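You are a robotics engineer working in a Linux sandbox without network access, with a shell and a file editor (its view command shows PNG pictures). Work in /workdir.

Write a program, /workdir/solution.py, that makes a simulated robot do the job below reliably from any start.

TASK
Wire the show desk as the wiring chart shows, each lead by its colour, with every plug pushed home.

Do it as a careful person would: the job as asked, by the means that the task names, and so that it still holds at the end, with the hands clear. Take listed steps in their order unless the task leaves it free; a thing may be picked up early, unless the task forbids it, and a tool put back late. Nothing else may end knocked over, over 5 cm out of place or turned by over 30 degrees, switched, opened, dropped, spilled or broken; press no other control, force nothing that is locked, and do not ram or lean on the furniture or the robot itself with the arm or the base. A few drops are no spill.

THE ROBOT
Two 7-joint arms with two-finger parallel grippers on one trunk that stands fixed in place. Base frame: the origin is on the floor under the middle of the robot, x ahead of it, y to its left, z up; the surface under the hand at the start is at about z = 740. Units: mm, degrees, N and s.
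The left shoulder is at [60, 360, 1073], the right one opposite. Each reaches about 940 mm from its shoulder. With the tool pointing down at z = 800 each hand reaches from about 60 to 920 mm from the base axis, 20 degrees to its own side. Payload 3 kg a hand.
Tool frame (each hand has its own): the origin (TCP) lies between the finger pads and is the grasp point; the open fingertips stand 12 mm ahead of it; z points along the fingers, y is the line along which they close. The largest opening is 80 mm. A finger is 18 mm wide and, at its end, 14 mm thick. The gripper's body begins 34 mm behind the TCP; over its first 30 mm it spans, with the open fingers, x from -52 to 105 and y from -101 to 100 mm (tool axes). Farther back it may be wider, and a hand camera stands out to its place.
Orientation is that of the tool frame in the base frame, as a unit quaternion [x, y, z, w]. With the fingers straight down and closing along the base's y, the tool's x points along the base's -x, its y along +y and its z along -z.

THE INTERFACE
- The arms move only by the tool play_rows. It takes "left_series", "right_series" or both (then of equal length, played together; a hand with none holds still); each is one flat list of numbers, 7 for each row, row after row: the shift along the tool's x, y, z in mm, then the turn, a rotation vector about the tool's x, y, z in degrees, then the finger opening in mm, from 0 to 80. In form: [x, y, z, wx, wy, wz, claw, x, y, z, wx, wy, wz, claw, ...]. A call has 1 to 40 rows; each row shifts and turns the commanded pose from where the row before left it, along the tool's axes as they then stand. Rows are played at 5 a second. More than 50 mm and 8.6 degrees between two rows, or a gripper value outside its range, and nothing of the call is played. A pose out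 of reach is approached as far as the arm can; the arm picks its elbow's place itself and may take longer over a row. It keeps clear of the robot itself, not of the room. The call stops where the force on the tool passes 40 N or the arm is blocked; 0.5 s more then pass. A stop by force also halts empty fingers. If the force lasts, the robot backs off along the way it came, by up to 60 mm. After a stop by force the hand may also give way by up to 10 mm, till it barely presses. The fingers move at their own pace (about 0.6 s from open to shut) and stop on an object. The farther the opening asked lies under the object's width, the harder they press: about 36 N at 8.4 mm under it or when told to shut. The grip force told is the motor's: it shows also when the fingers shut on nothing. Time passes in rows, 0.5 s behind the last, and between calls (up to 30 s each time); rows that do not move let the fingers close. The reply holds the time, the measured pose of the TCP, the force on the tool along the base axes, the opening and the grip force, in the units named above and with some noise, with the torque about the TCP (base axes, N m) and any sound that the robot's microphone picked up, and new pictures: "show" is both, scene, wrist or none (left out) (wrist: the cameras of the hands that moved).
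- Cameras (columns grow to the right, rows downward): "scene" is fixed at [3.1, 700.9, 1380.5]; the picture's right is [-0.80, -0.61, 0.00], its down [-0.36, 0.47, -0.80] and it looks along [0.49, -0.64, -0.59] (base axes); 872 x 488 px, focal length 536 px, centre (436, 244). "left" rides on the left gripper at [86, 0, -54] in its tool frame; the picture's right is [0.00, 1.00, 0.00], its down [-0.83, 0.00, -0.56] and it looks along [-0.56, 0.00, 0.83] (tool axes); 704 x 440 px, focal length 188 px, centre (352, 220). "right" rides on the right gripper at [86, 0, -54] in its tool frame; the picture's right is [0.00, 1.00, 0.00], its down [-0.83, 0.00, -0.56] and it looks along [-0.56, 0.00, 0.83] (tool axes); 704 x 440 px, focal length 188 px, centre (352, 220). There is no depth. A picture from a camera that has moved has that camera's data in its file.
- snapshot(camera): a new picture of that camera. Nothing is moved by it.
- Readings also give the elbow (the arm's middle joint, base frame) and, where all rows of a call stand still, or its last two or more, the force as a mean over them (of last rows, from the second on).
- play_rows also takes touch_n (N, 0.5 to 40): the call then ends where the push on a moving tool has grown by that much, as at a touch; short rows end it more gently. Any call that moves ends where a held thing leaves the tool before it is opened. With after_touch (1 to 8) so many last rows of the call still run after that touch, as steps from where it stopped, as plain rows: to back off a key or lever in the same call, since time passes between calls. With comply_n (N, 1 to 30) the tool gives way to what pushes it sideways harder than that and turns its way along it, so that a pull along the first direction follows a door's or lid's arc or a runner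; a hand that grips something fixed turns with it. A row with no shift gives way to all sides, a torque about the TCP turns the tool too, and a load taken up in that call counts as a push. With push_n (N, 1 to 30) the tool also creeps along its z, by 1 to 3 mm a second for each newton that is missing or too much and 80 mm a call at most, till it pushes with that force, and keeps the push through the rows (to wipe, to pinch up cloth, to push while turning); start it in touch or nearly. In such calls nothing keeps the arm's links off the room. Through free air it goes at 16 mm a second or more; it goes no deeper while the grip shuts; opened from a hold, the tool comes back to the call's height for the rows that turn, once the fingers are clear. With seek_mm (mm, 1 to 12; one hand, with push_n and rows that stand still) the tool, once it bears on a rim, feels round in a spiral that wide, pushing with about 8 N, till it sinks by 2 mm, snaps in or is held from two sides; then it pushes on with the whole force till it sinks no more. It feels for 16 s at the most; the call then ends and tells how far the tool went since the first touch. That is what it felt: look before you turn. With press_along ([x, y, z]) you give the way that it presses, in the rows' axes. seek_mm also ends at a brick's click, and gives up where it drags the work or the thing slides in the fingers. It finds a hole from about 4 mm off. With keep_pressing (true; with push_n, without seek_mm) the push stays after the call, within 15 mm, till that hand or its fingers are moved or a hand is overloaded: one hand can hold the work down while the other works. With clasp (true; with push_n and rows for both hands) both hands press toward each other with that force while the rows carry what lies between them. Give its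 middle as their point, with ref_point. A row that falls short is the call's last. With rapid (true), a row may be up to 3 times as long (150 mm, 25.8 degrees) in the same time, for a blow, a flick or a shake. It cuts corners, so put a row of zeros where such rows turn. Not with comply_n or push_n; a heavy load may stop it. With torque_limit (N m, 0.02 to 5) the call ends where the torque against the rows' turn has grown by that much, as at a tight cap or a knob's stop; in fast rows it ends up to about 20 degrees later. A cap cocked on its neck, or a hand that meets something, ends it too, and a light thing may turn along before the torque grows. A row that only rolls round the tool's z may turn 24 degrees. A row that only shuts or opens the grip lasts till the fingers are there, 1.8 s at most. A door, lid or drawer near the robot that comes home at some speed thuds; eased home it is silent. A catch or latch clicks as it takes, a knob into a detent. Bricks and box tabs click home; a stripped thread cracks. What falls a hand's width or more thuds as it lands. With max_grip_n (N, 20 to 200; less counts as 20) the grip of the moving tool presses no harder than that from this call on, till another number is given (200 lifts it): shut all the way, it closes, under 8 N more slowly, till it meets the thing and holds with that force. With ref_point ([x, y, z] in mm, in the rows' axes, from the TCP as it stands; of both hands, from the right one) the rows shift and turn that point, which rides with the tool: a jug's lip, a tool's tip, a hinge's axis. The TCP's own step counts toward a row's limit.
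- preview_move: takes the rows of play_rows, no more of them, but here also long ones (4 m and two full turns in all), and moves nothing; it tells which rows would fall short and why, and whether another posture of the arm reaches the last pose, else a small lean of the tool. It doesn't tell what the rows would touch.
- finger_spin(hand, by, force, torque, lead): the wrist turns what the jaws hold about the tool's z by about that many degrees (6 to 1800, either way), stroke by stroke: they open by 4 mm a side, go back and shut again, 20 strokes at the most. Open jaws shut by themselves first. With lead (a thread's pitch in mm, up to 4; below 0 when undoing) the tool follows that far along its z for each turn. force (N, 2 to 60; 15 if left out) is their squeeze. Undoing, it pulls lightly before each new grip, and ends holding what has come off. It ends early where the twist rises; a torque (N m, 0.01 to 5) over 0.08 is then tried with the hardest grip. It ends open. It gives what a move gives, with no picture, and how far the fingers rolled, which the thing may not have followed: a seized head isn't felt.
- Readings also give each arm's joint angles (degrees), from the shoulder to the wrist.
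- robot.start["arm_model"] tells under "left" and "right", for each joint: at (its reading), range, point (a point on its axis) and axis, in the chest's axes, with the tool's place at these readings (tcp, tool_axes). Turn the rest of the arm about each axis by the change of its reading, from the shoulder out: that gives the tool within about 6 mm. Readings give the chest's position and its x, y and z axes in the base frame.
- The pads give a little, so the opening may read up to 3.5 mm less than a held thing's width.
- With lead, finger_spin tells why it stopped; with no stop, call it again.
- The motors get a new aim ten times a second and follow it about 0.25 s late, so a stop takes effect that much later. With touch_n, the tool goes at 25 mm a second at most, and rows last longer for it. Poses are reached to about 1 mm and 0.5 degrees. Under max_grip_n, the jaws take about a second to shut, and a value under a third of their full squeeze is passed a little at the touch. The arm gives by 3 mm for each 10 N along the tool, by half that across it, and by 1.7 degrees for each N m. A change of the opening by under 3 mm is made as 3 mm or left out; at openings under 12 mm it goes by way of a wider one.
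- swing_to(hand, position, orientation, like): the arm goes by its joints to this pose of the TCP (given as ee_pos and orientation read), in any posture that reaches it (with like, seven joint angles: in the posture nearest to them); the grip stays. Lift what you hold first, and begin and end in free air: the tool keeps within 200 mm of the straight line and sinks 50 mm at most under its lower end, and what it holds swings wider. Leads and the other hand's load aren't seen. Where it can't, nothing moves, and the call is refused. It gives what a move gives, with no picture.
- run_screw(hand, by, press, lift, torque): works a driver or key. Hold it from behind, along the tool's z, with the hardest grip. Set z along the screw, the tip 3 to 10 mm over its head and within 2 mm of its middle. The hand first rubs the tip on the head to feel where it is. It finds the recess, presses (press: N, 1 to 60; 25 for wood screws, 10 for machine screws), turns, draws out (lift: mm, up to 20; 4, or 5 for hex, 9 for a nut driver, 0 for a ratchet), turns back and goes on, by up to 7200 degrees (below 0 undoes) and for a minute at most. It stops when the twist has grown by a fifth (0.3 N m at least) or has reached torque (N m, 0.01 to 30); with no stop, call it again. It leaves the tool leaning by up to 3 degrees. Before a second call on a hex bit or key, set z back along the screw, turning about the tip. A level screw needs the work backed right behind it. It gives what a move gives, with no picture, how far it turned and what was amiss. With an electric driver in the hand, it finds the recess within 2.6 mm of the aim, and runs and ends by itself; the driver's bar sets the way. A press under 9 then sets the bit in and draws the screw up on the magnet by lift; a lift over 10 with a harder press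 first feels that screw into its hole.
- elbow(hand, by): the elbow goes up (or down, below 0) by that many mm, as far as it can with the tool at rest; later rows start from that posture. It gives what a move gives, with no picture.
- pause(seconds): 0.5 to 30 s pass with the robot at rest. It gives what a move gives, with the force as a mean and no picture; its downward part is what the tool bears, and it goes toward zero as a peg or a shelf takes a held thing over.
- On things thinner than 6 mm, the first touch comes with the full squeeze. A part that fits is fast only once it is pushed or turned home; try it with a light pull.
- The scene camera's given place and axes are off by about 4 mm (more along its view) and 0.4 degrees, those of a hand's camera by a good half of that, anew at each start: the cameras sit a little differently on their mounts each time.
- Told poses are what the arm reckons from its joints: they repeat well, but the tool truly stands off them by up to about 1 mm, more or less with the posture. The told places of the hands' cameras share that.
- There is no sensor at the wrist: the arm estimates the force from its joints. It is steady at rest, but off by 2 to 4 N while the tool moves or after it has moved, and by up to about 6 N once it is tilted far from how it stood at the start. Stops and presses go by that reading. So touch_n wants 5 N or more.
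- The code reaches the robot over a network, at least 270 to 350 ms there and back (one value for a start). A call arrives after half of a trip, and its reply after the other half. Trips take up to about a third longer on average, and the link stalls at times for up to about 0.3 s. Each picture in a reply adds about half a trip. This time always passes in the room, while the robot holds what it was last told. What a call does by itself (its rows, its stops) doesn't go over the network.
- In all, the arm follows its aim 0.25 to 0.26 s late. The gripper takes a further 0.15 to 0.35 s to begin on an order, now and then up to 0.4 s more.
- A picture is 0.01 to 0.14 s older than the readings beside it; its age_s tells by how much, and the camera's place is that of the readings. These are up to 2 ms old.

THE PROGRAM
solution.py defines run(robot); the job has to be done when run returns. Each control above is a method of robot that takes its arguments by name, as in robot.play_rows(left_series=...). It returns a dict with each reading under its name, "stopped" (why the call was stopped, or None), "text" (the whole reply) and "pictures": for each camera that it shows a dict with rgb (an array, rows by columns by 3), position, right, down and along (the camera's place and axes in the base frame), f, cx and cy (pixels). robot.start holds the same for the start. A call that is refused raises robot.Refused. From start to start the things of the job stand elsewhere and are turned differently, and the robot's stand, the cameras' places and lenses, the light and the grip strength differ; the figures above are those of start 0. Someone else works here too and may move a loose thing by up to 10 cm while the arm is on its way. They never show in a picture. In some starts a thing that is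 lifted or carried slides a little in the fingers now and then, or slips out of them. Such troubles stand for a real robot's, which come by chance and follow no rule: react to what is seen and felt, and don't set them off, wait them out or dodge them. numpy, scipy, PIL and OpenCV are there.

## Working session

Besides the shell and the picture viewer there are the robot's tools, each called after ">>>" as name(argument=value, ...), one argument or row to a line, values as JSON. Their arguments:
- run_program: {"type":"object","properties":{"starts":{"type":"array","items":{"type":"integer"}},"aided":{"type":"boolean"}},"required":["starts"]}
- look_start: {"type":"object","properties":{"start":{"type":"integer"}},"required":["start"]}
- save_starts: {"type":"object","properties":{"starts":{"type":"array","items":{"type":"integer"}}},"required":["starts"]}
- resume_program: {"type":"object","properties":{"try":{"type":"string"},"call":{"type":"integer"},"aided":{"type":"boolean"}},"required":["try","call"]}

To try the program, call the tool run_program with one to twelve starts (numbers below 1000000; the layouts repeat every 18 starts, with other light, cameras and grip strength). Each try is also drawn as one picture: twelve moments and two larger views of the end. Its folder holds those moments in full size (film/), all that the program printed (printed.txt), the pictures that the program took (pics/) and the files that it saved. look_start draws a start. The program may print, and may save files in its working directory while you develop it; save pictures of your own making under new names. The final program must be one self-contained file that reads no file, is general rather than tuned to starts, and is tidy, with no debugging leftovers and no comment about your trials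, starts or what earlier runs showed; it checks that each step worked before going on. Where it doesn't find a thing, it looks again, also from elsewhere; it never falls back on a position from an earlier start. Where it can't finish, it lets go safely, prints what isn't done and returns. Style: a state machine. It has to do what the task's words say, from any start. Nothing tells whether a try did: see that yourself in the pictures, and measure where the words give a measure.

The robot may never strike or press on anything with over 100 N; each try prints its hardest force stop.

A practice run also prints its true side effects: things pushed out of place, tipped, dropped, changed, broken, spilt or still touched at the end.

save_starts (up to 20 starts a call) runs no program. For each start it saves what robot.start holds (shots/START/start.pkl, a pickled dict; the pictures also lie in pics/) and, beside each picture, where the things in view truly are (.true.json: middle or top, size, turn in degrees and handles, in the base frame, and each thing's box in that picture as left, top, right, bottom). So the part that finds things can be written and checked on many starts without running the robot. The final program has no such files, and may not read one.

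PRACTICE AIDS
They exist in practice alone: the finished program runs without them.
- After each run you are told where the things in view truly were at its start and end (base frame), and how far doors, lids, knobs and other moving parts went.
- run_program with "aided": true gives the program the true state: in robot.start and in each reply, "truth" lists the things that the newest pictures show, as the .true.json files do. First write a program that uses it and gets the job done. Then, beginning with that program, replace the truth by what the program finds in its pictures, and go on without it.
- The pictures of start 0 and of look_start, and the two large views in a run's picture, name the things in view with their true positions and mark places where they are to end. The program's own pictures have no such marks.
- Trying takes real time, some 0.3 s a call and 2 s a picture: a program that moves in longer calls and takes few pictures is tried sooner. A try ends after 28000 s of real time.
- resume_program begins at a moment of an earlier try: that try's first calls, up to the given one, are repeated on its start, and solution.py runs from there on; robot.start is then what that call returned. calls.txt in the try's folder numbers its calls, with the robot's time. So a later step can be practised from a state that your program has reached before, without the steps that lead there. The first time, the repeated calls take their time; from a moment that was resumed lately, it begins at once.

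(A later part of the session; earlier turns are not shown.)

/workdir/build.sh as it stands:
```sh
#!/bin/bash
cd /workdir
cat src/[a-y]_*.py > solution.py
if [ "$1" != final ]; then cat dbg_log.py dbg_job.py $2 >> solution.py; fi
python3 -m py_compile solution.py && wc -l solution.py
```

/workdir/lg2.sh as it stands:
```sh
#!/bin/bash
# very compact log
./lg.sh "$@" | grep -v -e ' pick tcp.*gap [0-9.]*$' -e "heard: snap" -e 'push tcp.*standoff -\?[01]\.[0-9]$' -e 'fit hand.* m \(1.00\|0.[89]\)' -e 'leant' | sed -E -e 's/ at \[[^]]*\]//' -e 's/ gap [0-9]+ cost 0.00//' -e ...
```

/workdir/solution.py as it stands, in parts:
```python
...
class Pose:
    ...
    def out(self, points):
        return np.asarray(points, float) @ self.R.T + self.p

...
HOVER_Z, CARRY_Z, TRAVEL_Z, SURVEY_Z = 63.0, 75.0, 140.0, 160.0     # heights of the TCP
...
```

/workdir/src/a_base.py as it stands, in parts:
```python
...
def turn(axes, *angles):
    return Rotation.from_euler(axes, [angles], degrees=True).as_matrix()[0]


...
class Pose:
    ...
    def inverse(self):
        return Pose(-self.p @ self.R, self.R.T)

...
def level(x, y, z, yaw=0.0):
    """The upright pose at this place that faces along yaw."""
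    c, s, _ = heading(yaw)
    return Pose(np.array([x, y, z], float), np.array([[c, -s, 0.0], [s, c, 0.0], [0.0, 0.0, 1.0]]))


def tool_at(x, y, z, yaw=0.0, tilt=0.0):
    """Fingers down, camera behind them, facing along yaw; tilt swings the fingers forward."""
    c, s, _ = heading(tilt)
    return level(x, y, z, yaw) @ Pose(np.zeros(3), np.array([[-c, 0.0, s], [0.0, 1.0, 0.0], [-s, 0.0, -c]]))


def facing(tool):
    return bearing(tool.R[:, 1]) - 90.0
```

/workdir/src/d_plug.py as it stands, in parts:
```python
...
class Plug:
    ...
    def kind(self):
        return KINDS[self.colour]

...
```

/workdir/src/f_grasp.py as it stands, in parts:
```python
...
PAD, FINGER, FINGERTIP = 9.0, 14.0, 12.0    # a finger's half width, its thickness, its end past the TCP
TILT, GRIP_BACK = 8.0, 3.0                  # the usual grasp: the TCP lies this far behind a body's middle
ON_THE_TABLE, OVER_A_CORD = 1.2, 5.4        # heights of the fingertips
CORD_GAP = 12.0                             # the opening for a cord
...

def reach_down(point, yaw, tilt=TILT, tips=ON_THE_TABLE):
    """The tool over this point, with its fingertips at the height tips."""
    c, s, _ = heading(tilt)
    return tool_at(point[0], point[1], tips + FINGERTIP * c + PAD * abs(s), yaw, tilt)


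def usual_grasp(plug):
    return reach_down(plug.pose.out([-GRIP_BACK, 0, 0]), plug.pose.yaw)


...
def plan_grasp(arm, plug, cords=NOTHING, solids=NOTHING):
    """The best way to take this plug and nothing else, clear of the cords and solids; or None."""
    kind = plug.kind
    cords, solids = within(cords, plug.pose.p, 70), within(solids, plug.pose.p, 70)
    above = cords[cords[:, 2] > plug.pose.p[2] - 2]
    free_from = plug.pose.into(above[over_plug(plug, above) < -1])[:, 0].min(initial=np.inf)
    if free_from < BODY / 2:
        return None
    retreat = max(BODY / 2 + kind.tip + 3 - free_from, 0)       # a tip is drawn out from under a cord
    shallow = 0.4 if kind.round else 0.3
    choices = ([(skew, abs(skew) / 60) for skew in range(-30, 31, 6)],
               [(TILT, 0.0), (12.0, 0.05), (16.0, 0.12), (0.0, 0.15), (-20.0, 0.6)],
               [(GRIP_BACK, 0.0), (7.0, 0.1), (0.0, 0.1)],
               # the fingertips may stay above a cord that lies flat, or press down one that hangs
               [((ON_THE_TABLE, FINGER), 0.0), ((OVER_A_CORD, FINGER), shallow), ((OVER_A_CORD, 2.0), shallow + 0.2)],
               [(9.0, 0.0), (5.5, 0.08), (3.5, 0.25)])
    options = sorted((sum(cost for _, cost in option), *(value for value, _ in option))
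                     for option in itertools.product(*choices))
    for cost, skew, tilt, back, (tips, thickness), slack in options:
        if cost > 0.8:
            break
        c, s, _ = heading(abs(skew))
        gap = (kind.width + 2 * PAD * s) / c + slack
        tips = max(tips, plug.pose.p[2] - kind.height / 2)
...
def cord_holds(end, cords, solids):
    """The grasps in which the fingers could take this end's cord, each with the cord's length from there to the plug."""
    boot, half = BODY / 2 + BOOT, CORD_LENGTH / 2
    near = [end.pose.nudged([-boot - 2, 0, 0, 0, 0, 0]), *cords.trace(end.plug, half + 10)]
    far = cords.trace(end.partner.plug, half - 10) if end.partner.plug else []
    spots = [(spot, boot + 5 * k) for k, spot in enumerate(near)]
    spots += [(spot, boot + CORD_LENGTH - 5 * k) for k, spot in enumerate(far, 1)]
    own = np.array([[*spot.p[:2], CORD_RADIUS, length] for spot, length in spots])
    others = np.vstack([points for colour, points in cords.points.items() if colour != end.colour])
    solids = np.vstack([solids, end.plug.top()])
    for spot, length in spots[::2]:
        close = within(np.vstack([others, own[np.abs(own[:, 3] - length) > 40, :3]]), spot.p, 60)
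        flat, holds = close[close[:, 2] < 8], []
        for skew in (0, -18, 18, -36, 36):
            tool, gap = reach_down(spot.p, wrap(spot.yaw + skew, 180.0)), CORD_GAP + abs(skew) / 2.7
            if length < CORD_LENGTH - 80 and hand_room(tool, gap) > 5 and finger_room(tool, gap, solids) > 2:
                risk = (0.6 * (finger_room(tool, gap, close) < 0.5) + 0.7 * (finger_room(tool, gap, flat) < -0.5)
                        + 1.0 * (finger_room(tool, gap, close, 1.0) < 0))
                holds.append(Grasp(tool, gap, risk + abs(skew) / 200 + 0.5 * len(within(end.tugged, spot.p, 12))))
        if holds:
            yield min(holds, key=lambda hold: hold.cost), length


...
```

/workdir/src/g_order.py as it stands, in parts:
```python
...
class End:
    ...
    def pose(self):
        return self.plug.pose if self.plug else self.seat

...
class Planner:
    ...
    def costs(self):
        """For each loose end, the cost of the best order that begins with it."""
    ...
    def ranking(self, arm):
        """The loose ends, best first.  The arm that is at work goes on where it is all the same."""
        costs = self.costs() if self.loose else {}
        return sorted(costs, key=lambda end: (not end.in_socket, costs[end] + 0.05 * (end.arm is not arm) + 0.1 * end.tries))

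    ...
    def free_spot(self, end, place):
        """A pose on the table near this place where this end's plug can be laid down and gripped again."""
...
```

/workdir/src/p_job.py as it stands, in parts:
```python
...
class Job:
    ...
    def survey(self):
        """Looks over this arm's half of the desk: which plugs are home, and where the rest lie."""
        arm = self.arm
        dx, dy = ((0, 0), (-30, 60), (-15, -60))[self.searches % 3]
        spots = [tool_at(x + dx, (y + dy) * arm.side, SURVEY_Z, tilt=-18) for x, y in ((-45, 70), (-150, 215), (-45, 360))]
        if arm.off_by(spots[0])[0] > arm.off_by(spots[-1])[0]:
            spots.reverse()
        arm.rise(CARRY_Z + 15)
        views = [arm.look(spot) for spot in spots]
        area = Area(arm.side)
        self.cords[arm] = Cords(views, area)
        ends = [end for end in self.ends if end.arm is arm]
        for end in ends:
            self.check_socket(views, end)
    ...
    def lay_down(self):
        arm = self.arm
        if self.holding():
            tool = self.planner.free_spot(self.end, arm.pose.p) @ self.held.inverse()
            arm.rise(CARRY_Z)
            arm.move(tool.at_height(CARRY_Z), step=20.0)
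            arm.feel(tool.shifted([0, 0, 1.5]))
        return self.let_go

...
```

```bash
cd /workdir && python3 - <<'E'
p='src/f_grasp.py'; s=open(p).read()
old=s[s.index("    shallow = 0.4 if kind.round"):s.index("               [(GRIP_BACK, 0.0), (7.0")]
new="""    shallow = 0.4 if kind.round else 0.3
    tilts = [(np.clip(lean + plug.pose.pitch, -20, 16), cost)
             for lean, cost in ((TILT, 0.0), (12.0, 0.05), (16.0, 0.12), (0.0, 0.15))]
    choices = ([(skew, abs(skew) / 60) for skew in range(-30, 31, 6)],
               # at the last two tilts the plug may have to be laid down and taken anew
               [*tilts, (TILT, 0.6), (-20.0, 0.6)],
"""
open(p,'w').write(s.replace(old,new))
p='src/p_job.py'; s=open(p).read()
old="""            tool = self.planner.free_spot(self.end, arm.pose.p) @ self.held.inverse()
"""
new="""            flat = self.planner.free_spot(self.end, arm.pose.p) @ self.held.inverse()
            tool = tool_at(*flat.p, facing(flat), np.clip(-flat.pitch, -5, 16))
"""
assert old in s
open(p,'w').write(s.replace(old,new))
E
./lg2.sh 017_start43 | grep -v short | cut -c1-165 | head -100
```

```text
74.4 v15 Om(-79,-148,6.7,-17) Od(-97,-205,6.6,-18) Km(-134,87,6.3,-18,0.81) Kd(-63,-67,7.0,-15) Bm(-89,-267,6.9,-28) Bd(-116,-320,6.4,-27)
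91.3 v18 Ym(-134,167,6.7,-17) Yd(-111,219,6.6,-14) Gm(-109,318,7.0,19) Gd(-134,373,7.0,24) Rm(-139,94,8.1,-14) Rd(-141,140,8.5,26)
91.3 > Yd try1 yaw -14 | Ym:X Rm:X Rd:0.4 Km:X
131.8 v23 Ym(-131,175,7.2,-51) Gm(-46,352,8.5,-30) Gd(-74,420,7.8,-1) Rm(-139,94,7.9,-14) Rd(-141,140,8.4,25)
131.8 > Ym try1 yaw -51 | Gm:X Gd:0.5 Rm:X Km:X
179.6 v28 Gm(-29,359,7.4,8) Gd(-66,416,6.7,24) Rm(-138,94,8.4,-14) Rd(-141,139,8.6,25)
195.8 v31 Om(-79,-148,7.0,-18) Od(-97,-205,6.9,-18) Km(-43,-13,7.0,-24,0.73) Kd(-62,-68,7.2,-15) Bm(-89,-267,7.1,-28) Bd(-116,-320,6.7,-28)
184.9 > Rd try1 yaw 25 | Gm:X Gd:X Km:0.2
228.5 push tcp [ -9.2 256.5 37.8] yaw 0.1 tilt 2.5 gap 13.9 standoff -7.1
243.3 v36 Gm(-30,359,6.9,8) Gd(-66,416,6.3,24) Rm(-133,133,8.5,-86)
243.3 > Rm try1 yaw -86 UNDER | Gm:X Gd:X Km:0.2
281.6 push tcp [-9.7 60.7 37.4] yaw 0.0 tilt 5.5 gap 13.9 standoff -6.4
295.8 v41 Ym(-15,137,32.9,-3) Gm(-29,359,7.1,8) Gd(-66,416,6.4,24)
295.8 > Ym try2 yaw -3 UNDER | Gm:X Gd:X Km:0.2
305.9 pick tcp [-17.5 137.2 39.9] yaw -2.8 tilt 7.9 gap 20.1 -> square_up
306.9 square_up tcp [-17.9 136.5 39.2] yaw -0.0 tilt 9.5 gap 20.1 -> push
 ! 315.3 [-16.6 137. 39.8] F [0.9, 1.1, 1.0] gap 20.2 ['the left : [1.1, 0.5, 0.5]', ': sank; ']
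332.1 v45 Gm(-30,359,7.1,9) Gd(-66,416,6.6,25)
346.2 v48 Om(-79,-148,6.6,-17) Od(-97,-205,6.6,-18) Km(-47,-9,7.0,-16,0.83) Kd(-62,-67,6.9,-15) Bm(-89,-267,6.7,-28) Bd(-116,-320,6.2,-27)
346.2 > Om try1 yaw -17 | Gm:X Gd:X
387.5 v53 Od(-95,-203,7.2,-45) Km(-44,-12,6.1,-20,0.77) Kd(-62,-67,6.9,-15) Bm(-89,-267,6.8,-28) Bd(-116,-320,6.2,-28)
387.5 > Od try1 yaw -45 | Gm:X Gd:X Km:X
429.1 v58 Km(-43,-12,5.6,-18,0.75) Kd(-62,-67,7.0,-15) Bm(-89,-267,7.0,-28) Bd(-116,-320,6.5,-28)
429.1 > Bm try1 yaw -28 | Gm:X Gd:X Km:X
472.7 v63 Km(-57,-7,5.1,158,0.75) Kd(-63,-67,6.9,-15) Bd(-115,-319,6.6,-49)
472.7 > Bd try1 yaw -49 | Gm:X Gd:X Km:X Kd:0.6
 ! 483.6 [-117.4 -315.8 13.3] F [-1.7, 0.4, -1.4] gap 30.1 [': the force on the tool passed its limit at 40 N (the readings are from after the stop); ']
516.2 v68 Km(-41,-13,5.8,-18,0.76) Kd(-56,-72,6.5,-33,0.68)
516.2 > Kd try1 yaw -1 gap 12 cost 0.24 TUG to [-147.3 -39.4 21.3] UNDER | Gm:X Gd:X Km:X Kd:X -> tug
530.8 tug tcp [-147.2 -39.3 16.4] yaw -1.2 tilt 7.9 gap 2.5
545.7 v71 Km(-43,-13,6.1,-21,0.78) Kd(-112,-41,7.1,0)
545.7 > Km try1 yaw -21 gap 12 cost 0.77 TUG to [-228.6 86.5 21.3] UNDER | Gm:X Gd:X Km:X -> tug
564.2 tug tcp [-228.9 86.6 17. ] yaw -33.6 tilt 8.1 gap 2.9
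579.8 v74 Km(-142,33,7.2,-38) Kd(-122,-37,7.0,-28)
579.8 > Kd try2 yaw -28 UNDER | Gm:X Gd:X Km:0.1
619.6 push tcp [ -9.6 -258.7 39.8] yaw 0.1 tilt 5.5 gap 11.7 standoff -6.8
633.0 v79 Km(-54,65,7.4,60)
633.0 > Km try2 yaw 52 gap 12 cost 0.79 TUG to [-190.1 -161.4 21.3] UNDER | Gm:X Gd:X Km:X -> tug
652.4 tug tcp [-190. -161.8 16.7] yaw 52.6 tilt 8.0 gap 3.0
667.8 v82 Km(-120,-73,7.1,54)
667.8 > Km try3 yaw 54 UNDER | Gm:X Gd:X
 fit hand [ 0. 0.1 -0.9] [ 0. 1. -0.2] m 0.74 v 86
700.1 push tcp [ -9.9 -15.6 40.1] yaw -0.1 tilt 6.9 gap 11.7 standoff -6.9
713.3 v87
726.8 v90 Gm(-30,359,7.0,9) Gd(-66,416,6.7,25)
726.8 > Gm try1 yaw 9 gap 12 cost 1.36 TUG to [-171.8 239.6 21.3] UNDER | Gm:X Gd:X -> tug
745.6 tug tcp [-171.9 239.7 17.4] yaw 47.5 tilt 8.1 gap 2.5
760.7 v93 Yd(-14,392,31.5,2) Gm? Gd(-127,356,6.3,59) -> survey
773.4 v96 Yd(-14,392,32.2,4) Gm(-140,317,5.4,59,0.78) Gd(-127,355,7.6,59)
773.4 > Yd try2 yaw 4 gap 24 cost 0.75 | Yd:0.8 Gm:X Gd:0.6
783.2 pick tcp [-17.3 391.8 38.8] yaw 3.9 tilt 8.0 gap 20.2 -> square_up
784.2 square_up tcp [-17.3 393.1 38.6] yaw 0.3 tilt 8.5 gap 20.2 -> push
 ! 792.1 [-16.5 393.9 39. ] F [5.2, 3.7, 0.9] gap 20.2 ['the left : [0.8, 0.7, 0.4]', ': sank; ']
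808.0 v100 Gm(-137,322,5.1,59,0.84) Gd(-127,356,7.3,58)
808.0 > Gd try1 yaw 50 tilt -25 gap 12 cost 3.80 TUG to [-268.9 311.4 22.9] UNDER | Gm:X Gd:X -> tug
 ! 819.5 [-163.2 281.3 21.4] F [0.5, -0.4, 3.3] gap 11.8 [": TOUCH
819.5 tug tcp [-163.2 281.3 21.4] yaw 50.3 tilt -24.9 gap 11.8
832.5 v103 Gm(-137,322,4.3,61,0.85) Gd(-127,356,6.4,60,0.86)
832.5 > Gm try2 yaw 45 gap 12 cost 3.65 TUG to [-211.2 383.2 21.3] UNDER | Gm:X Gd:X -> tug
 ! 842.6 [-159.7 286.3 20.1] F [2.0, 2.0, 4.4] gap 12.2 [": TOUCH
842.6 tug tcp [-159.7 286.3 20.1] yaw 45.1 tilt 8.0 gap 12.2
856.8 v106 Gm(-137,322,4.8,60,0.84) Gd(-127,356,6.7,60,0.87)
856.8 > Gd try2 yaw 68 tilt -25 gap 12 cost 3.96 TUG to [-279.4 299.2 22.9] UNDER | Gm:X Gd:X -> tug
 ! 867.8 [-174.8 267.1 19.1] F [-0.9, 1.2, 2.9] gap 11.8 [": TOUCH
867.8 tug tcp [-174.8 267.1 19.1] yaw 68.3 tilt -24.9 gap 11.8
881.9 v109 Gm(-133,319,6.5,54,0.85) Gd(-127,356,6.4,61,0.85)
881.9 > Gm try3 yaw -78 gap 12 cost 3.58 TUG to [-187.2 102. 21.3] UNDER | Gm:X Gd:X -> tug
898.4 tug tcp [-187.4 101.7 16.4] yaw -69.8 tilt 7.8 gap 3.0
913.7 v112 Gm(-276,239,6.9,142) Gd(-140,297,7.4,76)
913.7 > Gd try3 yaw 76 gap 12 cost 1.23 TUG to [-170.4 225.5 21.3] UNDER | Gm:X Gd:X -> tug
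929.1 tug tcp [-170.1 226.4 16.9] yaw 64.7 tilt 7.9 gap 2.5
945.1 v115 Yd(-14,392,32.0,2) Gm(-274,237,6.7,141) Gd(-142,282,7.6,65,0.85)
945.1 > Yd try3 yaw 2 | Gm:X Gd:X
955.4 pick tcp [-17.3 392.3 38.8] yaw 2.4 tilt 8.0 gap 20.4 -> square_up
956.4 square_up tcp [-17.2 393.4 39.2] yaw 0.2 tilt 7.5 gap 20.4 -> push
 ! 964.4 [-16.2 393.8 38.7] F [0.8, 2.7, 0.5] gap 20.2 ['the left : [1.0, 0.7, -0.4]', ': sank; ']
979.8 v119 Gm(-274,237,6.6,141) Gd(-142,283,7.3,66,0.84)
979.8 > Gd try4 yaw 66 gap 12 cost 0.67 TUG to [-174.1 211.3 21.3] UNDER | Gm:X Gd:X -> tug
994.7 tug tcp [-172. 212.7 16.3] yaw 65.8 tilt 7.9 gap 2.4
1011.9 v122 Yd(-14,392,32.7,2) Gm(-272,236,7.0,140) Gd(-147,271,7.2,66,0.86)
1011.9 > Yd try4 yaw 2 gap 30 cost 0.50 | Yd:0.5 Gm:X Gd:0.8
1021.9 pick tcp [-17. 392.6 39.5] yaw 2.3 tilt 8.2 gap 20.2 -> square_up
1022.9 square_up tcp [-17.1 393.2 39. ] yaw 0.4 tilt 9.8 gap 20.2 -> push
 ! 1030.8 [-16. 393.8 39. ] F [0.6, 2.1, 0.8] gap 20.2 ['the left : [1.2, 0.7, 0.3]', ': sank; ']
1046.6 v126 Gm(-272,236,6.7,140) Gd(-146,273,7.3,67,0.87)
1046.6 > Gd try5 yaw 43 gap 12 cost 0.81 TUG to [-203.5 171.3 21.3] UNDER | Gm:X Gd:X -> tug
1060.7 tug tcp [-203. 171. 17.2] yaw 42.7 tilt 8.0 gap 2.9
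1076.3 v129 Gm(-272,236,6.8,139) Gd(-163,246,6.9,69)
1076.3 > Gd try6 yaw 69 gap 20 cost 0.75 UNDER | Gm:X Gd:0.8
1127.4 v134 Gm(-286,244,6.2,155)
1127.4 > Gm try4 yaw -25 tilt -10 gap 12 cost 1.77 TUG to [-184.7 89.2 21.6] | Gm:X -> tug
1146.3 tug tcp [-185.3 89.2 16.4] yaw -64.0 tilt -9.9 gap 2.5
1161.5 v137 Gm(-237,113,6.9,157)
1161.5 > Gm try5 yaw -23 gap 12 cost 1.49 TUG to [-116.9 19.6 21.3] UNDER | Gm:X -> tug
1178.5 tug tcp [-117. 19.6 16.2] yaw -41.7 tilt 7.9 gap 2.9
1193.0 v140 Gm(-137,-0,7.4,-154)
1193.0 > Gm try6 yaw 38 gap 25 cost 2.63 TUG to [-207.8 204.5 21.3] UNDER | Gm:X -> tug
1212.6 tug tcp [-207.6 205.1 15.8] yaw 83.9 tilt 7.9 gap 2.7
1228.7 v143 Gm(-189,87,7.4,-127)
1228.7 > Gm try7 yaw -127 UNDER
```

```bash
cd /workdir && python3 - <<'E'
def sub(p,*pairs):
    s=open(p).read()
    for a,b in pairs:
        assert s.count(a)==1,(p,a)
        s=s.replace(a,b)
    open(p,'w').write(s)
sub('src/f_grasp.py',
("ON_THE_TABLE, OVER_A_CORD = 1.2, 5.4        # heights of the fingertips","AT_A_CORD, AT_A_PLUG, OVER_A_CORD = 1.2, 2.0, 5.4       # heights of the fingertips"),
("tips=ON_THE_TABLE):","tips=AT_A_CORD):"),
("    return reach_down(plug.pose.out([-GRIP_BACK, 0, 0]), plug.pose.yaw)","    return reach_down(plug.pose.out([-GRIP_BACK, 0, 0]), plug.pose.yaw, tips=AT_A_PLUG)"),
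("[((ON_THE_TABLE, FINGER), 0.0)","[((AT_A_PLUG, FINGER), 0.0)"),
('''"""The grasps in which the fingers could take this end's cord, each with the cord's length from there to the plug."""''','''"""The grasps that could take this end's cord, each with the cord's length from there to the plug."""'''),
)
sub('src/g_order.py',
("        return sorted(costs, key=lambda end: (not end.in_socket, costs[end] + 0.05 * (end.arm is not arm) + 0.1 * end.tries))",
 "        costs = {end: cost + 0.05 * (end.arm is not arm) + 0.1 * end.tries for end, cost in costs.items()}\n        return sorted(costs, key=lambda end: (not end.in_socket, costs[end]))"))
sub('src/p_job.py',
("        spots = [tool_at(x + dx, (y + dy) * arm.side, SURVEY_Z, tilt=-18) for x, y in ((-45, 70), (-150, 215), (-45, 360))]",
 "        spots = [tool_at(x + dx, (y + dy) * arm.side, SURVEY_Z, tilt=-18)\n                 for x, y in ((-45, 70), (-150, 215), (-45, 360))]"))
E
./build.sh final; awk 'length>120{print FILENAME": "FNR": "length}' src/*.py; python3 -m pyflakes solution.py 2>&1 | head; grep -n 'turn(' solution.py | head; ./build.sh; cp -r src old/src_021
```

```text
1507 solution.py
python3.13: No module named pyflakes
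53:def turn(axes, *angles):
271:        points = grid @ turn('Z', yaw).T
1572 solution.py
```

```bash
cd /workdir && python3 - <<'E'
def sub(p,*pairs):
    s=open(p).read()
    for a,b in pairs:
        assert s.count(a)==1,(p,a)
        s=s.replace(a,b)
    open(p,'w').write(s)
sub('src/a_base.py',("def turn(axes, *angles):\n    return Rotation.from_euler(axes, [angles], degrees=True).as_matrix()[0]\n\n\n",""))
sub('src/c_desk.py',("grid @ turn('Z', yaw).T","level(0, 0, 0, yaw).out(grid)"))
E
./build.sh final; python3 - <<'E'
import ast,re
s=open('/workdir/solution.py').read(); t=ast.parse(s)
names=set()
for n in ast.walk(t):
    if isinstance(n,(ast.FunctionDef,ast.ClassDef)): names.add(n.name)
    if isinstance(n,ast.Name) and isinstance(n.ctx,ast.Store): names.add(n.id)
    if isinstance(n,ast.Attribute) and isinstance(n.ctx,ast.Store): names.add(n.attr)
print([n for n in names if len(re.findall(r'\b'+n+r'\b',s))<2])
E
grep -c 'turn(' dbg_*.py t_plan.py; ./build.sh; cp -r src/* old/src_021/
```

```text
1503 solution.py
['__matmul__']
dbg_job.py:0
dbg_log.py:0
t_plan.py:0
1568 solution.py
```

>>> run_program(
  starts=[45,47,54,55,56,57,58,59,61,66,68,69],
  aided=true,
)

```text
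start 45: the program ran to its end; ended at 920 s after 385 calls; force stops 0; side effects: none; picture: runs/021_start45/film.png
truly, at the start (base frame, mm): yellow lead middle [396.0, 242.0, 743.0]; yellow plug middle [517.0, 282.0, 746.0], turned -85.0 degrees; yellow plug middle [522.0, 222.0, 746.0], turned -85.0 degrees; green lead middle [389.0, 365.0, 743.0]; green plug middle [518.0, 383.0, 747.0], turned -95.0 degrees; green plug middle [512.0, 323.0, 747.0], turned -95.0 degrees; red lead middle [456.0, 119.0, 743.0]; red plug middle [584.0, 148.0, 747.0], turned -91.0 degrees; red plug middle [583.0, 88.0, 747.0], turned -90.0 degrees; orange lead middle [382.0, -75.0, 743.0]; orange plug middle [507.0, -49.0, 745.0], turned -92.0 degrees; orange plug middle [505.0, -109.0, 745.0], turned -92.0 degrees; black lead middle [468.0, 2.0, 743.0]; black plug middle [595.0, 4.0, 746.0], turned -100.0 degrees; black plug middle [585.0, -55.0, 746.0], turned -100.0 degrees; blue lead middle [420.0, -260.0, 743.0]
truly, at the end (base frame, mm): yellow lead middle [527.0, 308.0, 753.0]; yellow plug middle [630.0, 447.0, 772.0], turned -89.0 degrees; yellow plug middle [630.0, 190.0, 772.0], turned -90.0 degrees; green lead middle [527.0, 282.0, 755.0]; green plug middle [632.0, 401.0, 772.0], turned -90.0 degrees; green plug middle [632.0, 153.0, 772.0], turned -91.0 degrees; red lead middle [531.0, 192.0, 754.0]; red plug middle [641.0, 310.0, 772.0], turned -90.0 degrees; red plug middle [641.0, 114.0, 772.0], turned -90.0 degrees; orange lead middle [520.0, -25.0, 755.0]; orange plug middle [630.0, 76.0, 772.0], turned -90.0 degrees; orange plug middle [630.0, -114.0, 772.0], turned -91.0 degrees; black lead middle [524.0, -72.0, 753.0]; black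 plug middle [631.0, 38.0, 772.0], turned -90.0 degrees; black plug middle [631.0, -205.0, 772.0], turned -91.0 degrees; blue lead middle [524.0, -165.0, 756.0]
left: []

start 47: the program ran to its end; ended at 872 s after 378 calls; force stops 0; side effects: none; picture: runs/021_start47/film.png
truly, at the start (base frame, mm): yellow lead middle [318.0, 252.0, 743.0]; yellow plug middle [441.0, 216.0, 746.0], turned -120.0 degrees; yellow plug middle [411.0, 164.0, 746.0], turned -120.0 degrees; green lead middle [345.0, 355.0, 743.0]; green plug middle [468.0, 397.0, 747.0], turned -85.0 degrees; green plug middle [474.0, 337.0, 747.0], turned -84.0 degrees; red lead middle [340.0, 58.0, 743.0]; red plug middle [468.0, 86.0, 747.0], turned -91.0 degrees; red plug middle [467.0, 26.0, 747.0], turned -91.0 degrees; orange lead middle [355.0, -142.0, 743.0]; orange plug middle [482.0, -152.0, 745.0], turned -107.0 degrees; orange plug middle [464.0, -209.0, 745.0], turned -109.0 degrees; black lead middle [298.0, -92.0, 744.0]; black plug middle [410.0, -22.0, 746.0], turned -66.0 degrees; black plug middle [414.0, -62.0, 746.0], turned -68.0 degrees; blue lead middle [320.0, -254.0, 743.0]
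truly, at the end (base frame, mm): yellow lead middle [432.0, 267.0, 756.0]; yellow plug middle [530.0, 397.0, 772.0], turned -89.0 degrees; yellow plug middle [530.0, 140.0, 772.0], turned -90.0 degrees; green lead middle [424.0, 231.0, 754.0]; green plug middle [532.0, 351.0, 772.0], turned -91.0 degrees; green plug middle [532.0, 102.0, 772.0], turned -91.0 degrees; red lead middle [423.0, 164.0, 756.0]; red plug middle [541.0, 260.0, 772.0], turned -90.0 degrees; red plug middle [541.0, 64.0, 772.0], turned -90.0 degrees; orange lead middle [432.0, -102.0, 756.0]; orange plug middle [530.0, 26.0, 772.0], turned -89.0 degrees; orange plug middle [530.0, -165.0, 773.0], turned -90.0 degrees; black lead middle [423.0, -134.0, 752.0]; black plug middle [531.0, -12.0, 772.0], turned -90.0 degrees; black plug middle [530.0, -254.0, 771.0], turned -92.0 degrees; blue lead middle [430.0, -195.0, 756.0]
left: []

start 54: the program ran to its end; ended at 763 s after 340 calls; force stops 0; side effects: none; picture: runs/021_start54/film.png
truly, at the start (base frame, mm): yellow lead middle [346.0, 232.0, 743.0]; yellow plug middle [472.0, 252.0, 746.0], turned -95.0 degrees; yellow plug middle [467.0, 192.0, 746.0], turned -95.0 degrees; green lead middle [334.0, 414.0, 743.0]; green plug middle [464.0, 411.0, 747.0], turned -105.0 degrees; green plug middle [449.0, 353.0, 747.0], turned -105.0 degrees; red lead middle [343.0, 100.0, 743.0]; red plug middle [473.0, 115.0, 747.0], turned -97.0 degrees; red plug middle [467.0, 55.0, 747.0], turned -97.0 degrees; orange lead middle [263.0, -58.0, 743.0]; orange plug middle [392.0, -38.0, 745.0], turned -94.0 degrees; orange plug middle [382.0, -99.0, 746.0], turned -96.0 degrees; black lead middle [374.0, -117.0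, 743.0]; black plug middle [500.0, -100.0, 746.0], turned -97.0 degrees; black plug middle [497.0, -160.0, 746.0], turned -96.0 degrees; blue plug middle [435.0, -288.0, 746.0], turned -63.0 degrees
truly, at the end (base frame, mm): yellow lead middle [425.0, 263.0, 755.0]; yellow plug middle [530.0, 397.0, 772.0], turned -89.0 degrees; yellow plug middle [530.0, 141.0, 772.0], turned -92.0 degrees; green lead middle [424.0, 238.0, 757.0]; green plug middle [532.0, 351.0, 772.0], turned -90.0 degrees; green plug middle [532.0, 102.0, 772.0], turned -90.0 degrees; red lead middle [424.0, 162.0, 755.0]; red plug middle [541.0, 260.0, 772.0], turned -90.0 degrees; red plug middle [541.0, 64.0, 772.0], turned -90.0 degrees; orange lead middle [415.0, -67.0, 755.0]; orange plug middle [530.0, 26.0, 772.0], turned -90.0 degrees; orange plug middle [530.0, -165.0, 772.0], turned -91.0 degrees; black lead middle [422.0, -135.0, 754.0]; black plug middle [531.0, -12.0, 772.0], turned -90.0 degrees; black plug middle [531.0, -255.0, 772.0], turned -90.0 degrees; blue lead middle [424.0, -215.0, 757.0]
left: []

start 55: the program ran to its end; ended at 1349 s after 556 calls; force stops 0; side effects: none; picture: runs/021_start55/film.png
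truly, at the start (base frame, mm): yellow lead middle [386.0, 191.0, 744.0]; yellow plug middle [508.0, 209.0, 746.0], turned -97.0 degrees; yellow plug middle [513.0, 150.0, 746.0], turned -93.0 degrees; green lead middle [363.0, 262.0, 744.0]; green plug middle [490.0, 310.0, 747.0], turned -79.0 degrees; green plug middle [485.0, 253.0, 747.0], turned -82.0 degrees; red lead middle [398.0, -25.0, 743.0]; red plug middle [502.0, 56.0, 747.0], turned -65.0 degrees; red plug middle [527.0, 2.0, 747.0], turned -65.0 degrees; orange lead middle [313.0, -148.0, 744.0]; orange plug middle [447.0, -145.0, 746.0], turned -102.0 degrees; orange plug middle [421.0, -202.0, 747.0], turned -99.0 degrees; black lead middle [408.0, -154.0, 744.0]; black plug middle [507.0, -70.0, 746.0], turned -62.0 degrees; black plug middle [532.0, -125.0, 746.0], turned -64.0 degrees; blue lead middle [425.0, -259.0, 743.0]
truly, at the end (base frame, mm): yellow lead middle [475.0, 217.0, 754.0]; yellow plug middle [580.0, 347.0, 772.0], turned -89.0 degrees; yellow plug middle [580.0, 90.0, 772.0], turned -91.0 degrees; green lead middle [444.0, 168.0, 763.0]; green plug middle [582.0, 52.0, 772.0], turned -91.0 degrees; green plug middle [429.0, 349.0, 749.0], turned -122.0 degrees; red lead middle [473.0, 112.0, 757.0]; red plug middle [591.0, 210.0, 772.0], turned -90.0 degrees; red plug middle [591.0, 14.0, 772.0], turned -90.0 degrees; orange lead middle [465.0, -123.0, 755.0]; orange plug middle [580.0, -24.0, 773.0], turned -90.0 degrees; orange plug middle [580.0, -215.0, 772.0], turned -90.0 degrees; black lead middle [472.0, -186.0, 754.0]; black plug middle [581.0, -62.0, 772.0], turned -90.0 degrees; black plug middle [581.0, -305.0, 772.0], turned -90.0 degrees; blue lead middle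 [474.0, -270.0, 754.0]
left: ['Gd']

start 56: the program ran to its end; ended at 871 s after 373 calls; force stops 0; side effects: none; picture: runs/021_start56/film.png
truly, at the start (base frame, mm): yellow lead middle [404.0, 132.0, 743.0]; yellow plug middle [523.0, 179.0, 746.0], turned -82.0 degrees; yellow plug middle [532.0, 120.0, 746.0], turned -82.0 degrees; green lead middle [314.0, 254.0, 743.0]; green plug middle [433.0, 306.0, 747.0], turned -80.0 degrees; green plug middle [444.0, 247.0, 747.0], turned -80.0 degrees; red lead middle [363.0, 35.0, 744.0]; red plug middle [490.0, 76.0, 747.0], turned -83.0 degrees; red plug middle [491.0, 14.0, 747.0], turned -88.0 degrees; orange lead middle [326.0, -247.0, 745.0]; orange plug middle [414.0, -154.0, 746.0], turned -59.0 degrees; orange plug middle [447.0, -205.0, 746.0], turned -56.0 degrees; black lead middle [380.0, -42.0, 743.0]; black plug middle [508.0, -42.0, 746.0], turned -103.0 degrees; black plug middle [495.0, -101.0, 746.0], turned -104.0 degrees; blue lead middle [397.0, -240.0, 743.0]
truly, at the end (base frame, mm): yellow lead middle [476.0, 211.0, 755.0]; yellow plug middle [580.0, 347.0, 772.0], turned -90.0 degrees; yellow plug middle [580.0, 91.0, 772.0], turned -91.0 degrees; green lead middle [475.0, 189.0, 757.0]; green plug middle [582.0, 301.0, 772.0], turned -90.0 degrees; green plug middle [582.0, 52.0, 772.0], turned -90.0 degrees; red lead middle [474.0, 109.0, 755.0]; red plug middle [591.0, 210.0, 772.0], turned -90.0 degrees; red plug middle [591.0, 14.0, 772.0], turned -90.0 degrees; orange lead middle [465.0, -120.0, 754.0]; orange plug middle [580.0, -24.0, 772.0], turned -89.0 degrees; orange plug middle [581.0, -215.0, 772.0], turned -90.0 degrees; black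 lead middle [472.0, -183.0, 756.0]; black plug middle [581.0, -62.0, 772.0], turned -90.0 degrees; black plug middle [581.0, -305.0, 772.0], turned -90.0 degrees; blue lead middle [473.0, -266.0, 755.0]
left: []

start 57: the program ran to its end; ended at 776 s after 340 calls; force stops 0; side effects: none; picture: runs/021_start57/film.png
truly, at the start (base frame, mm): yellow lead middle [349.0, 195.0, 743.0]; yellow plug middle [477.0, 200.0, 746.0], turned -101.0 degrees; yellow plug middle [465.0, 141.0, 746.0], turned -101.0 degrees; green lead middle [285.0, 316.0, 743.0]; green plug middle [414.0, 303.0, 747.0], turned -109.0 degrees; green plug middle [395.0, 247.0, 747.0], turned -109.0 degrees; red lead middle [314.0, 76.0, 743.0]; red plug middle [446.0, 76.0, 747.0], turned -104.0 degrees; red plug middle [432.0, 17.0, 747.0], turned -103.0 degrees; orange lead middle [340.0, -218.0, 743.0]; orange plug middle [453.0, -159.0, 745.0], turned -76.0 degrees; orange plug middle [468.0, -217.0, 745.0], turned -76.0 degrees; black lead middle [349.0, -66.0, 743.0]; black plug middle [470.0, -23.0, 746.0], turned -84.0 degrees; black plug middle [477.0, -82.0, 746.0], turned -84.0 degrees; blue lead middle [337.0, -419.0, 743.0]
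truly, at the end (base frame, mm): yellow lead middle [427.0, 217.0, 754.0]; yellow plug middle [530.0, 347.0, 772.0], turned -89.0 degrees; yellow plug middle [530.0, 90.0, 772.0], turned -91.0 degrees; green lead middle [423.0, 178.0, 754.0]; green plug middle [532.0, 301.0, 772.0], turned -90.0 degrees; green plug middle [532.0, 52.0, 772.0], turned -91.0 degrees; red lead middle [423.0, 114.0, 756.0]; red plug middle [541.0, 210.0, 772.0], turned -90.0 degrees; red plug middle [541.0, 14.0, 772.0], turned -90.0 degrees; orange lead middle [421.0, -131.0, 753.0]; orange plug middle [530.0, -24.0, 772.0], turned -89.0 degrees; orange plug middle [530.0, -215.0, 772.0], turned -91.0 degrees; black lead middle [423.0, -175.0, 753.0]; black plug middle [531.0, -62.0, 772.0], turned -90.0 degrees; black plug middle [531.0, -304.0, 772.0], turned -91.0 degrees; blue lead middle [424.0, -265.0, 756.0]
left: []

start 58: the program ran to its end; ended at 891 s after 370 calls; force stops 0; side effects: none; picture: runs/021_start58/film.png
truly, at the start (base frame, mm): yellow lead middle [534.0, 148.0, 743.0]; yellow plug middle [657.0, 113.0, 746.0], turned -119.0 degrees; yellow plug middle [628.0, 61.0, 746.0], turned -119.0 degrees; green lead middle [478.0, 268.0, 743.0]; green plug middle [602.0, 307.0, 747.0], turned -86.0 degrees; green plug middle [606.0, 247.0, 747.0], turned -86.0 degrees; red lead middle [510.0, 20.0, 743.0]; red plug middle [639.0, -6.0, 747.0], turned -115.0 degrees; red plug middle [613.0, -61.0, 747.0], turned -115.0 degrees; orange lead middle [437.0, -325.0, 743.0]; orange plug middle [537.0, -245.0, 745.0], turned -65.0 degrees; orange plug middle [563.0, -299.0, 745.0], turned -65.0 degrees; black lead middle [501.0, -196.0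, 743.0]; black plug middle [620.0, -149.0, 746.0], turned -82.0 degrees; black plug middle [629.0, -208.0, 746.0], turned -82.0 degrees; blue lead middle [495.0, -489.0, 743.0]
truly, at the end (base frame, mm): yellow lead middle [576.0, 164.0, 754.0]; yellow plug middle [680.0, 297.0, 772.0], turned -89.0 degrees; yellow plug middle [680.0, 40.0, 772.0], turned -91.0 degrees; green lead middle [577.0, 141.0, 757.0]; green plug middle [682.0, 251.0, 772.0], turned -90.0 degrees; green plug middle [682.0, 2.0, 772.0], turned -91.0 degrees; red lead middle [574.0, 61.0, 755.0]; red plug middle [691.0, 160.0, 772.0], turned -90.0 degrees; red plug middle [691.0, -36.0, 772.0], turned -90.0 degrees; orange lead middle [565.0, -170.0, 754.0]; orange plug middle [680.0, -74.0, 772.0], turned -90.0 degrees; orange plug middle [680.0, -265.0, 772.0], turned -90.0 degrees; black lead middle [572.0, -232.0, 754.0]; black plug middle [681.0, -112.0, 772.0], turned -90.0 degrees; black plug middle [681.0, -355.0, 772.0], turned -90.0 degrees; blue lead middle [574.0, -315.0, 756.0]
left: []

start 59: the program ran to its end; ended at 992 s after 418 calls; force stops 0; side effects: none; picture: runs/021_start59/film.png
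truly, at the start (base frame, mm): yellow lead middle [332.0, 117.0, 744.0]; yellow plug middle [440.0, 187.0, 746.0], turned -70.0 degrees; yellow plug middle [458.0, 131.0, 746.0], turned -75.0 degrees; green lead middle [422.0, 337.0, 743.0]; green plug middle [548.0, 367.0, 747.0], turned -90.0 degrees; green plug middle [548.0, 307.0, 747.0], turned -90.0 degrees; red lead middle [352.0, 69.0, 745.0]; red plug middle [481.0, 54.0, 747.0], turned -105.0 degrees; red plug middle [467.0, 9.0, 747.0], turned -105.0 degrees; orange lead middle [371.0, -157.0, 743.0]; orange plug middle [498.0, -168.0, 745.0], turned -108.0 degrees; orange plug middle [479.0, -225.0, 745.0], turned -108.0 degrees; black lead middle [371.0, -33.0, 743.0]; black plug middle [499.0, -44.0, 746.0], turned -109.0 degrees; black plug middle [479.0, -101.0, 746.0], turned -109.0 degrees; blue lead middle [409.0, -342.0, 743.0]
truly, at the end (base frame, mm): yellow lead middle [479.0, 214.0, 756.0]; yellow plug middle [580.0, 347.0, 772.0], turned -89.0 degrees; yellow plug middle [580.0, 90.0, 772.0], turned -91.0 degrees; green lead middle [473.0, 183.0, 754.0]; green plug middle [582.0, 302.0, 772.0], turned -91.0 degrees; green plug middle [582.0, 53.0, 772.0], turned -92.0 degrees; red lead middle [475.0, 124.0, 753.0]; red plug middle [591.0, 210.0, 772.0], turned -90.0 degrees; red plug middle [591.0, 14.0, 772.0], turned -90.0 degrees; orange lead middle [465.0, -120.0, 754.0]; orange plug middle [580.0, -24.0, 772.0], turned -89.0 degrees; orange plug middle [580.0, -214.0, 772.0], turned -91.0 degrees; black lead middle [472.0, -183.0, 756.0]; black plug middle [581.0, -62.0, 772.0], turned -90.0 degrees; black plug middle [581.0, -305.0, 772.0], turned -90.0 degrees; blue lead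 middle [474.0, -267.0, 755.0]
left: []

start 61: the program ran to its end; ended at 1252 s after 541 calls; force stops 0; side effects: none; picture: runs/021_start61/film.png
truly, at the start (base frame, mm): yellow lead middle [354.0, 236.0, 744.0]; yellow plug middle [483.0, 223.0, 746.0], turned -103.0 degrees; yellow plug middle [460.0, 171.0, 746.0], turned -107.0 degrees; green lead middle [357.0, 303.0, 744.0]; green plug middle [462.0, 377.0, 747.0], turned -67.0 degrees; green plug middle [487.0, 322.0, 747.0], turned -70.0 degrees; red lead middle [343.0, 112.0, 745.0]; red plug middle [463.0, 147.0, 749.0], turned 115.0 degrees; red plug middle [466.0, 95.0, 747.0], turned 76.0 degrees; orange lead middle [388.0, -136.0, 743.0]; orange plug middle [515.0, -145.0, 745.0], turned -108.0 degrees; orange plug middle [497.0, -202.0, 745.0], turned -108.0 degrees; black lead middle [419.0, -2.0, 743.0]; black plug middle [547.0, -6.0, 746.0], turned -106.0 degrees; black plug middle [532.0, -64.0, 746.0], turned -106.0 degrees; blue lead middle [380.0, -233.0, 743.0]
truly, at the end (base frame, mm): yellow lead middle [477.0, 270.0, 751.0]; yellow plug middle [580.0, 397.0, 772.0], turned -90.0 degrees; yellow plug middle [580.0, 140.0, 772.0], turned -90.0 degrees; green lead middle [499.0, 227.0, 760.0]; green plug middle [582.0, 351.0, 772.0], turned -89.0 degrees; green plug middle [582.0, 102.0, 772.0], turned -90.0 degrees; red lead middle [491.0, 161.0, 761.0]; red plug middle [591.0, 260.0, 772.0], turned 90.0 degrees; red plug middle [591.0, 64.0, 772.0], turned 90.0 degrees; orange lead middle [465.0, -71.0, 753.0]; orange plug middle [580.0, 26.0, 772.0], turned -90.0 degrees; orange plug middle [580.0, -165.0, 772.0], turned -90.0 degrees;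 black lead middle [475.0, -143.0, 754.0]; black plug middle [581.0, -12.0, 772.0], turned -90.0 degrees; black plug middle [581.0, -255.0, 772.0], turned -91.0 degrees; blue lead middle [474.0, -216.0, 754.0]
left: []

start 66: the program ran to its end; ended at 1466 s after 625 calls; force stops 5, the hardest at 66 N; side effects: none; picture: runs/021_start66/film.png
truly, at the start (base frame, mm): yellow lead middle [410.0, 52.0, 743.0]; yellow plug middle [527.0, 103.0, 746.0], turned -80.0 degrees; yellow plug middle [537.0, 44.0, 746.0], turned -80.0 degrees; green lead middle [433.0, 206.0, 743.0]; green plug middle [560.0, 231.0, 747.0], turned -92.0 degrees; green plug middle [558.0, 171.0, 747.0], turned -92.0 degrees; red lead middle [512.0, -8.0, 743.0]; red plug middle [641.0, 16.0, 747.0], turned -93.0 degrees; red plug middle [638.0, -44.0, 747.0], turned -92.0 degrees; orange lead middle [408.0, -290.0, 743.0]; orange plug middle [513.0, -217.0, 745.0], turned -69.0 degrees; orange plug middle [535.0, -273.0, 745.0], turned -70.0 degrees; black lead middle [443.0, -123.0, 743.0]; black plug middle [566.0, -85.0, 746.0], turned -86.0 degrees; black plug middle [570.0, -145.0, 746.0], turned -86.0 degrees; blue lead middle [401.0, -348.0, 743.0]
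truly, at the end (base frame, mm): yellow lead middle [577.0, 156.0, 754.0]; yellow plug middle [680.0, 297.0, 772.0], turned -89.0 degrees; yellow plug middle [680.0, 40.0, 772.0], turned -89.0 degrees; green lead middle [574.0, 130.0, 756.0]; green plug middle [682.0, 251.0, 772.0], turned -90.0 degrees; green plug middle [682.0, 2.0, 772.0], turned -91.0 degrees; red lead middle [583.0, 40.0, 755.0]; red plug middle [691.0, 160.0, 772.0], turned -90.0 degrees; red plug middle [691.0, -36.0, 772.0], turned -90.0 degrees; orange lead middle [641.0, -165.0, 767.0]; orange plug middle [680.0, -73.0, 772.0], turned -90.0 degrees; orange plug middle [680.0, -264.0, 772.0], turned -91.0 degrees; black lead middle [581.0, -259.0, 764.0]; black plug middle [681.0, -112.0, 772.0], turned -90.0 degrees; black plug middle [681.0, -355.0, 772.0], turned -90.0 degrees; blue lead middle [620.0, -297.0, 776.0]
left: []

start 68: the program ran to its end; ended at 1242 s after 533 calls; force stops 0; side effects: none; picture: runs/021_start68/film.png
truly, at the start (base frame, mm): yellow lead middle [483.0, -16.0, 744.0]; yellow plug middle [561.0, 86.0, 746.0], turned -53.0 degrees; yellow plug middle [598.0, 38.0, 746.0], turned -51.0 degrees; green lead middle [424.0, 160.0, 743.0]; green plug middle [548.0, 201.0, 747.0], turned -85.0 degrees; green plug middle [553.0, 142.0, 747.0], turned -85.0 degrees; red lead middle [429.0, -48.0, 745.0]; red plug middle [560.0, -25.0, 747.0], turned -91.0 degrees; red plug middle [554.0, -85.0, 747.0], turned -98.0 degrees; orange lead middle [428.0, -335.0, 743.0]; orange plug middle [553.0, -312.0, 745.0], turned -93.0 degrees; orange plug middle [550.0, -371.0, 745.0], turned -93.0 degrees; black lead middle [418.0, -190.0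, 743.0]; black plug middle [541.0, -151.0, 746.0], turned -86.0 degrees; black plug middle [545.0, -211.0, 746.0], turned -86.0 degrees; blue lead middle [349.0, -347.0, 743.0]
truly, at the end (base frame, mm): yellow lead middle [527.0, 116.0, 752.0]; yellow plug middle [630.0, 247.0, 772.0], turned -89.0 degrees; yellow plug middle [630.0, -9.0, 771.0], turned -92.0 degrees; green lead middle [532.0, 91.0, 753.0]; green plug middle [632.0, 201.0, 772.0], turned -90.0 degrees; green plug middle [632.0, -47.0, 772.0], turned -91.0 degrees; red lead middle [526.0, 24.0, 756.0]; red plug middle [641.0, 110.0, 772.0], turned -90.0 degrees; red plug middle [641.0, -86.0, 772.0], turned -90.0 degrees; orange lead middle [515.0, -225.0, 754.0]; orange plug middle [630.0, -124.0, 772.0], turned -90.0 degrees; orange plug middle [630.0, -315.0, 771.0], turned -90.0 degrees; black lead middle [536.0, -269.0, 759.0]; black plug middle [631.0, -162.0, 772.0], turned -90.0 degrees; black plug middle [631.0, -405.0, 772.0], turned -91.0 degrees; blue lead middle [524.0, -364.0, 758.0]
left: []

start 69: the program ran to its end; ended at 796 s after 352 calls; force stops 0; side effects: none; picture: runs/021_start69/film.png
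truly, at the start (base frame, mm): yellow lead middle [428.0, 41.0, 745.0]; yellow plug middle [527.0, 123.0, 746.0], turned -65.0 degrees; yellow plug middle [553.0, 69.0, 746.0], turned -64.0 degrees; green lead middle [389.0, 245.0, 743.0]; green plug middle [518.0, 254.0, 747.0], turned -99.0 degrees; green plug middle [509.0, 194.0, 747.0], turned -99.0 degrees; red lead middle [444.0, -7.0, 743.0]; red plug middle [572.0, 24.0, 747.0], turned -89.0 degrees; red plug middle [572.0, -36.0, 747.0], turned -90.0 degrees; orange lead middle [419.0, -284.0, 743.0]; orange plug middle [542.0, -249.0, 745.0], turned -88.0 degrees; orange plug middle [544.0, -309.0, 745.0], turned -88.0 degrees; black lead middle [463.0, -116.0, 743.0]; black plug middle [590.0, -131.0, 746.0], turned -110.0 degrees; black plug middle [569.0, -188.0, 746.0], turned -110.0 degrees; blue lead middle [355.0, -409.0, 743.0]
truly, at the end (base frame, mm): yellow lead middle [525.0, 165.0, 753.0]; yellow plug middle [630.0, 297.0, 772.0], turned -90.0 degrees; yellow plug middle [630.0, 41.0, 772.0], turned -93.0 degrees; green lead middle [527.0, 140.0, 757.0]; green plug middle [632.0, 251.0, 772.0], turned -90.0 degrees; green plug middle [632.0, 2.0, 772.0], turned -91.0 degrees; red lead middle [525.0, 57.0, 754.0]; red plug middle [641.0, 160.0, 772.0], turned -90.0 degrees; red plug middle [641.0, -36.0, 772.0], turned -90.0 degrees; orange lead middle [518.0, -187.0, 754.0]; orange plug middle [630.0, -74.0, 772.0], turned -89.0 degrees; orange plug middle [631.0, -265.0, 772.0], turned -90.0 degrees; black lead middle [526.0, -223.0, 756.0]; black plug middle [631.0, -112.0, 772.0], turned -90.0 degrees; black plug middle [631.0, -355.0, 772.0], turned -90.0 degrees; blue lead middle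 [524.0, -315.0, 756.0]
left: []
```

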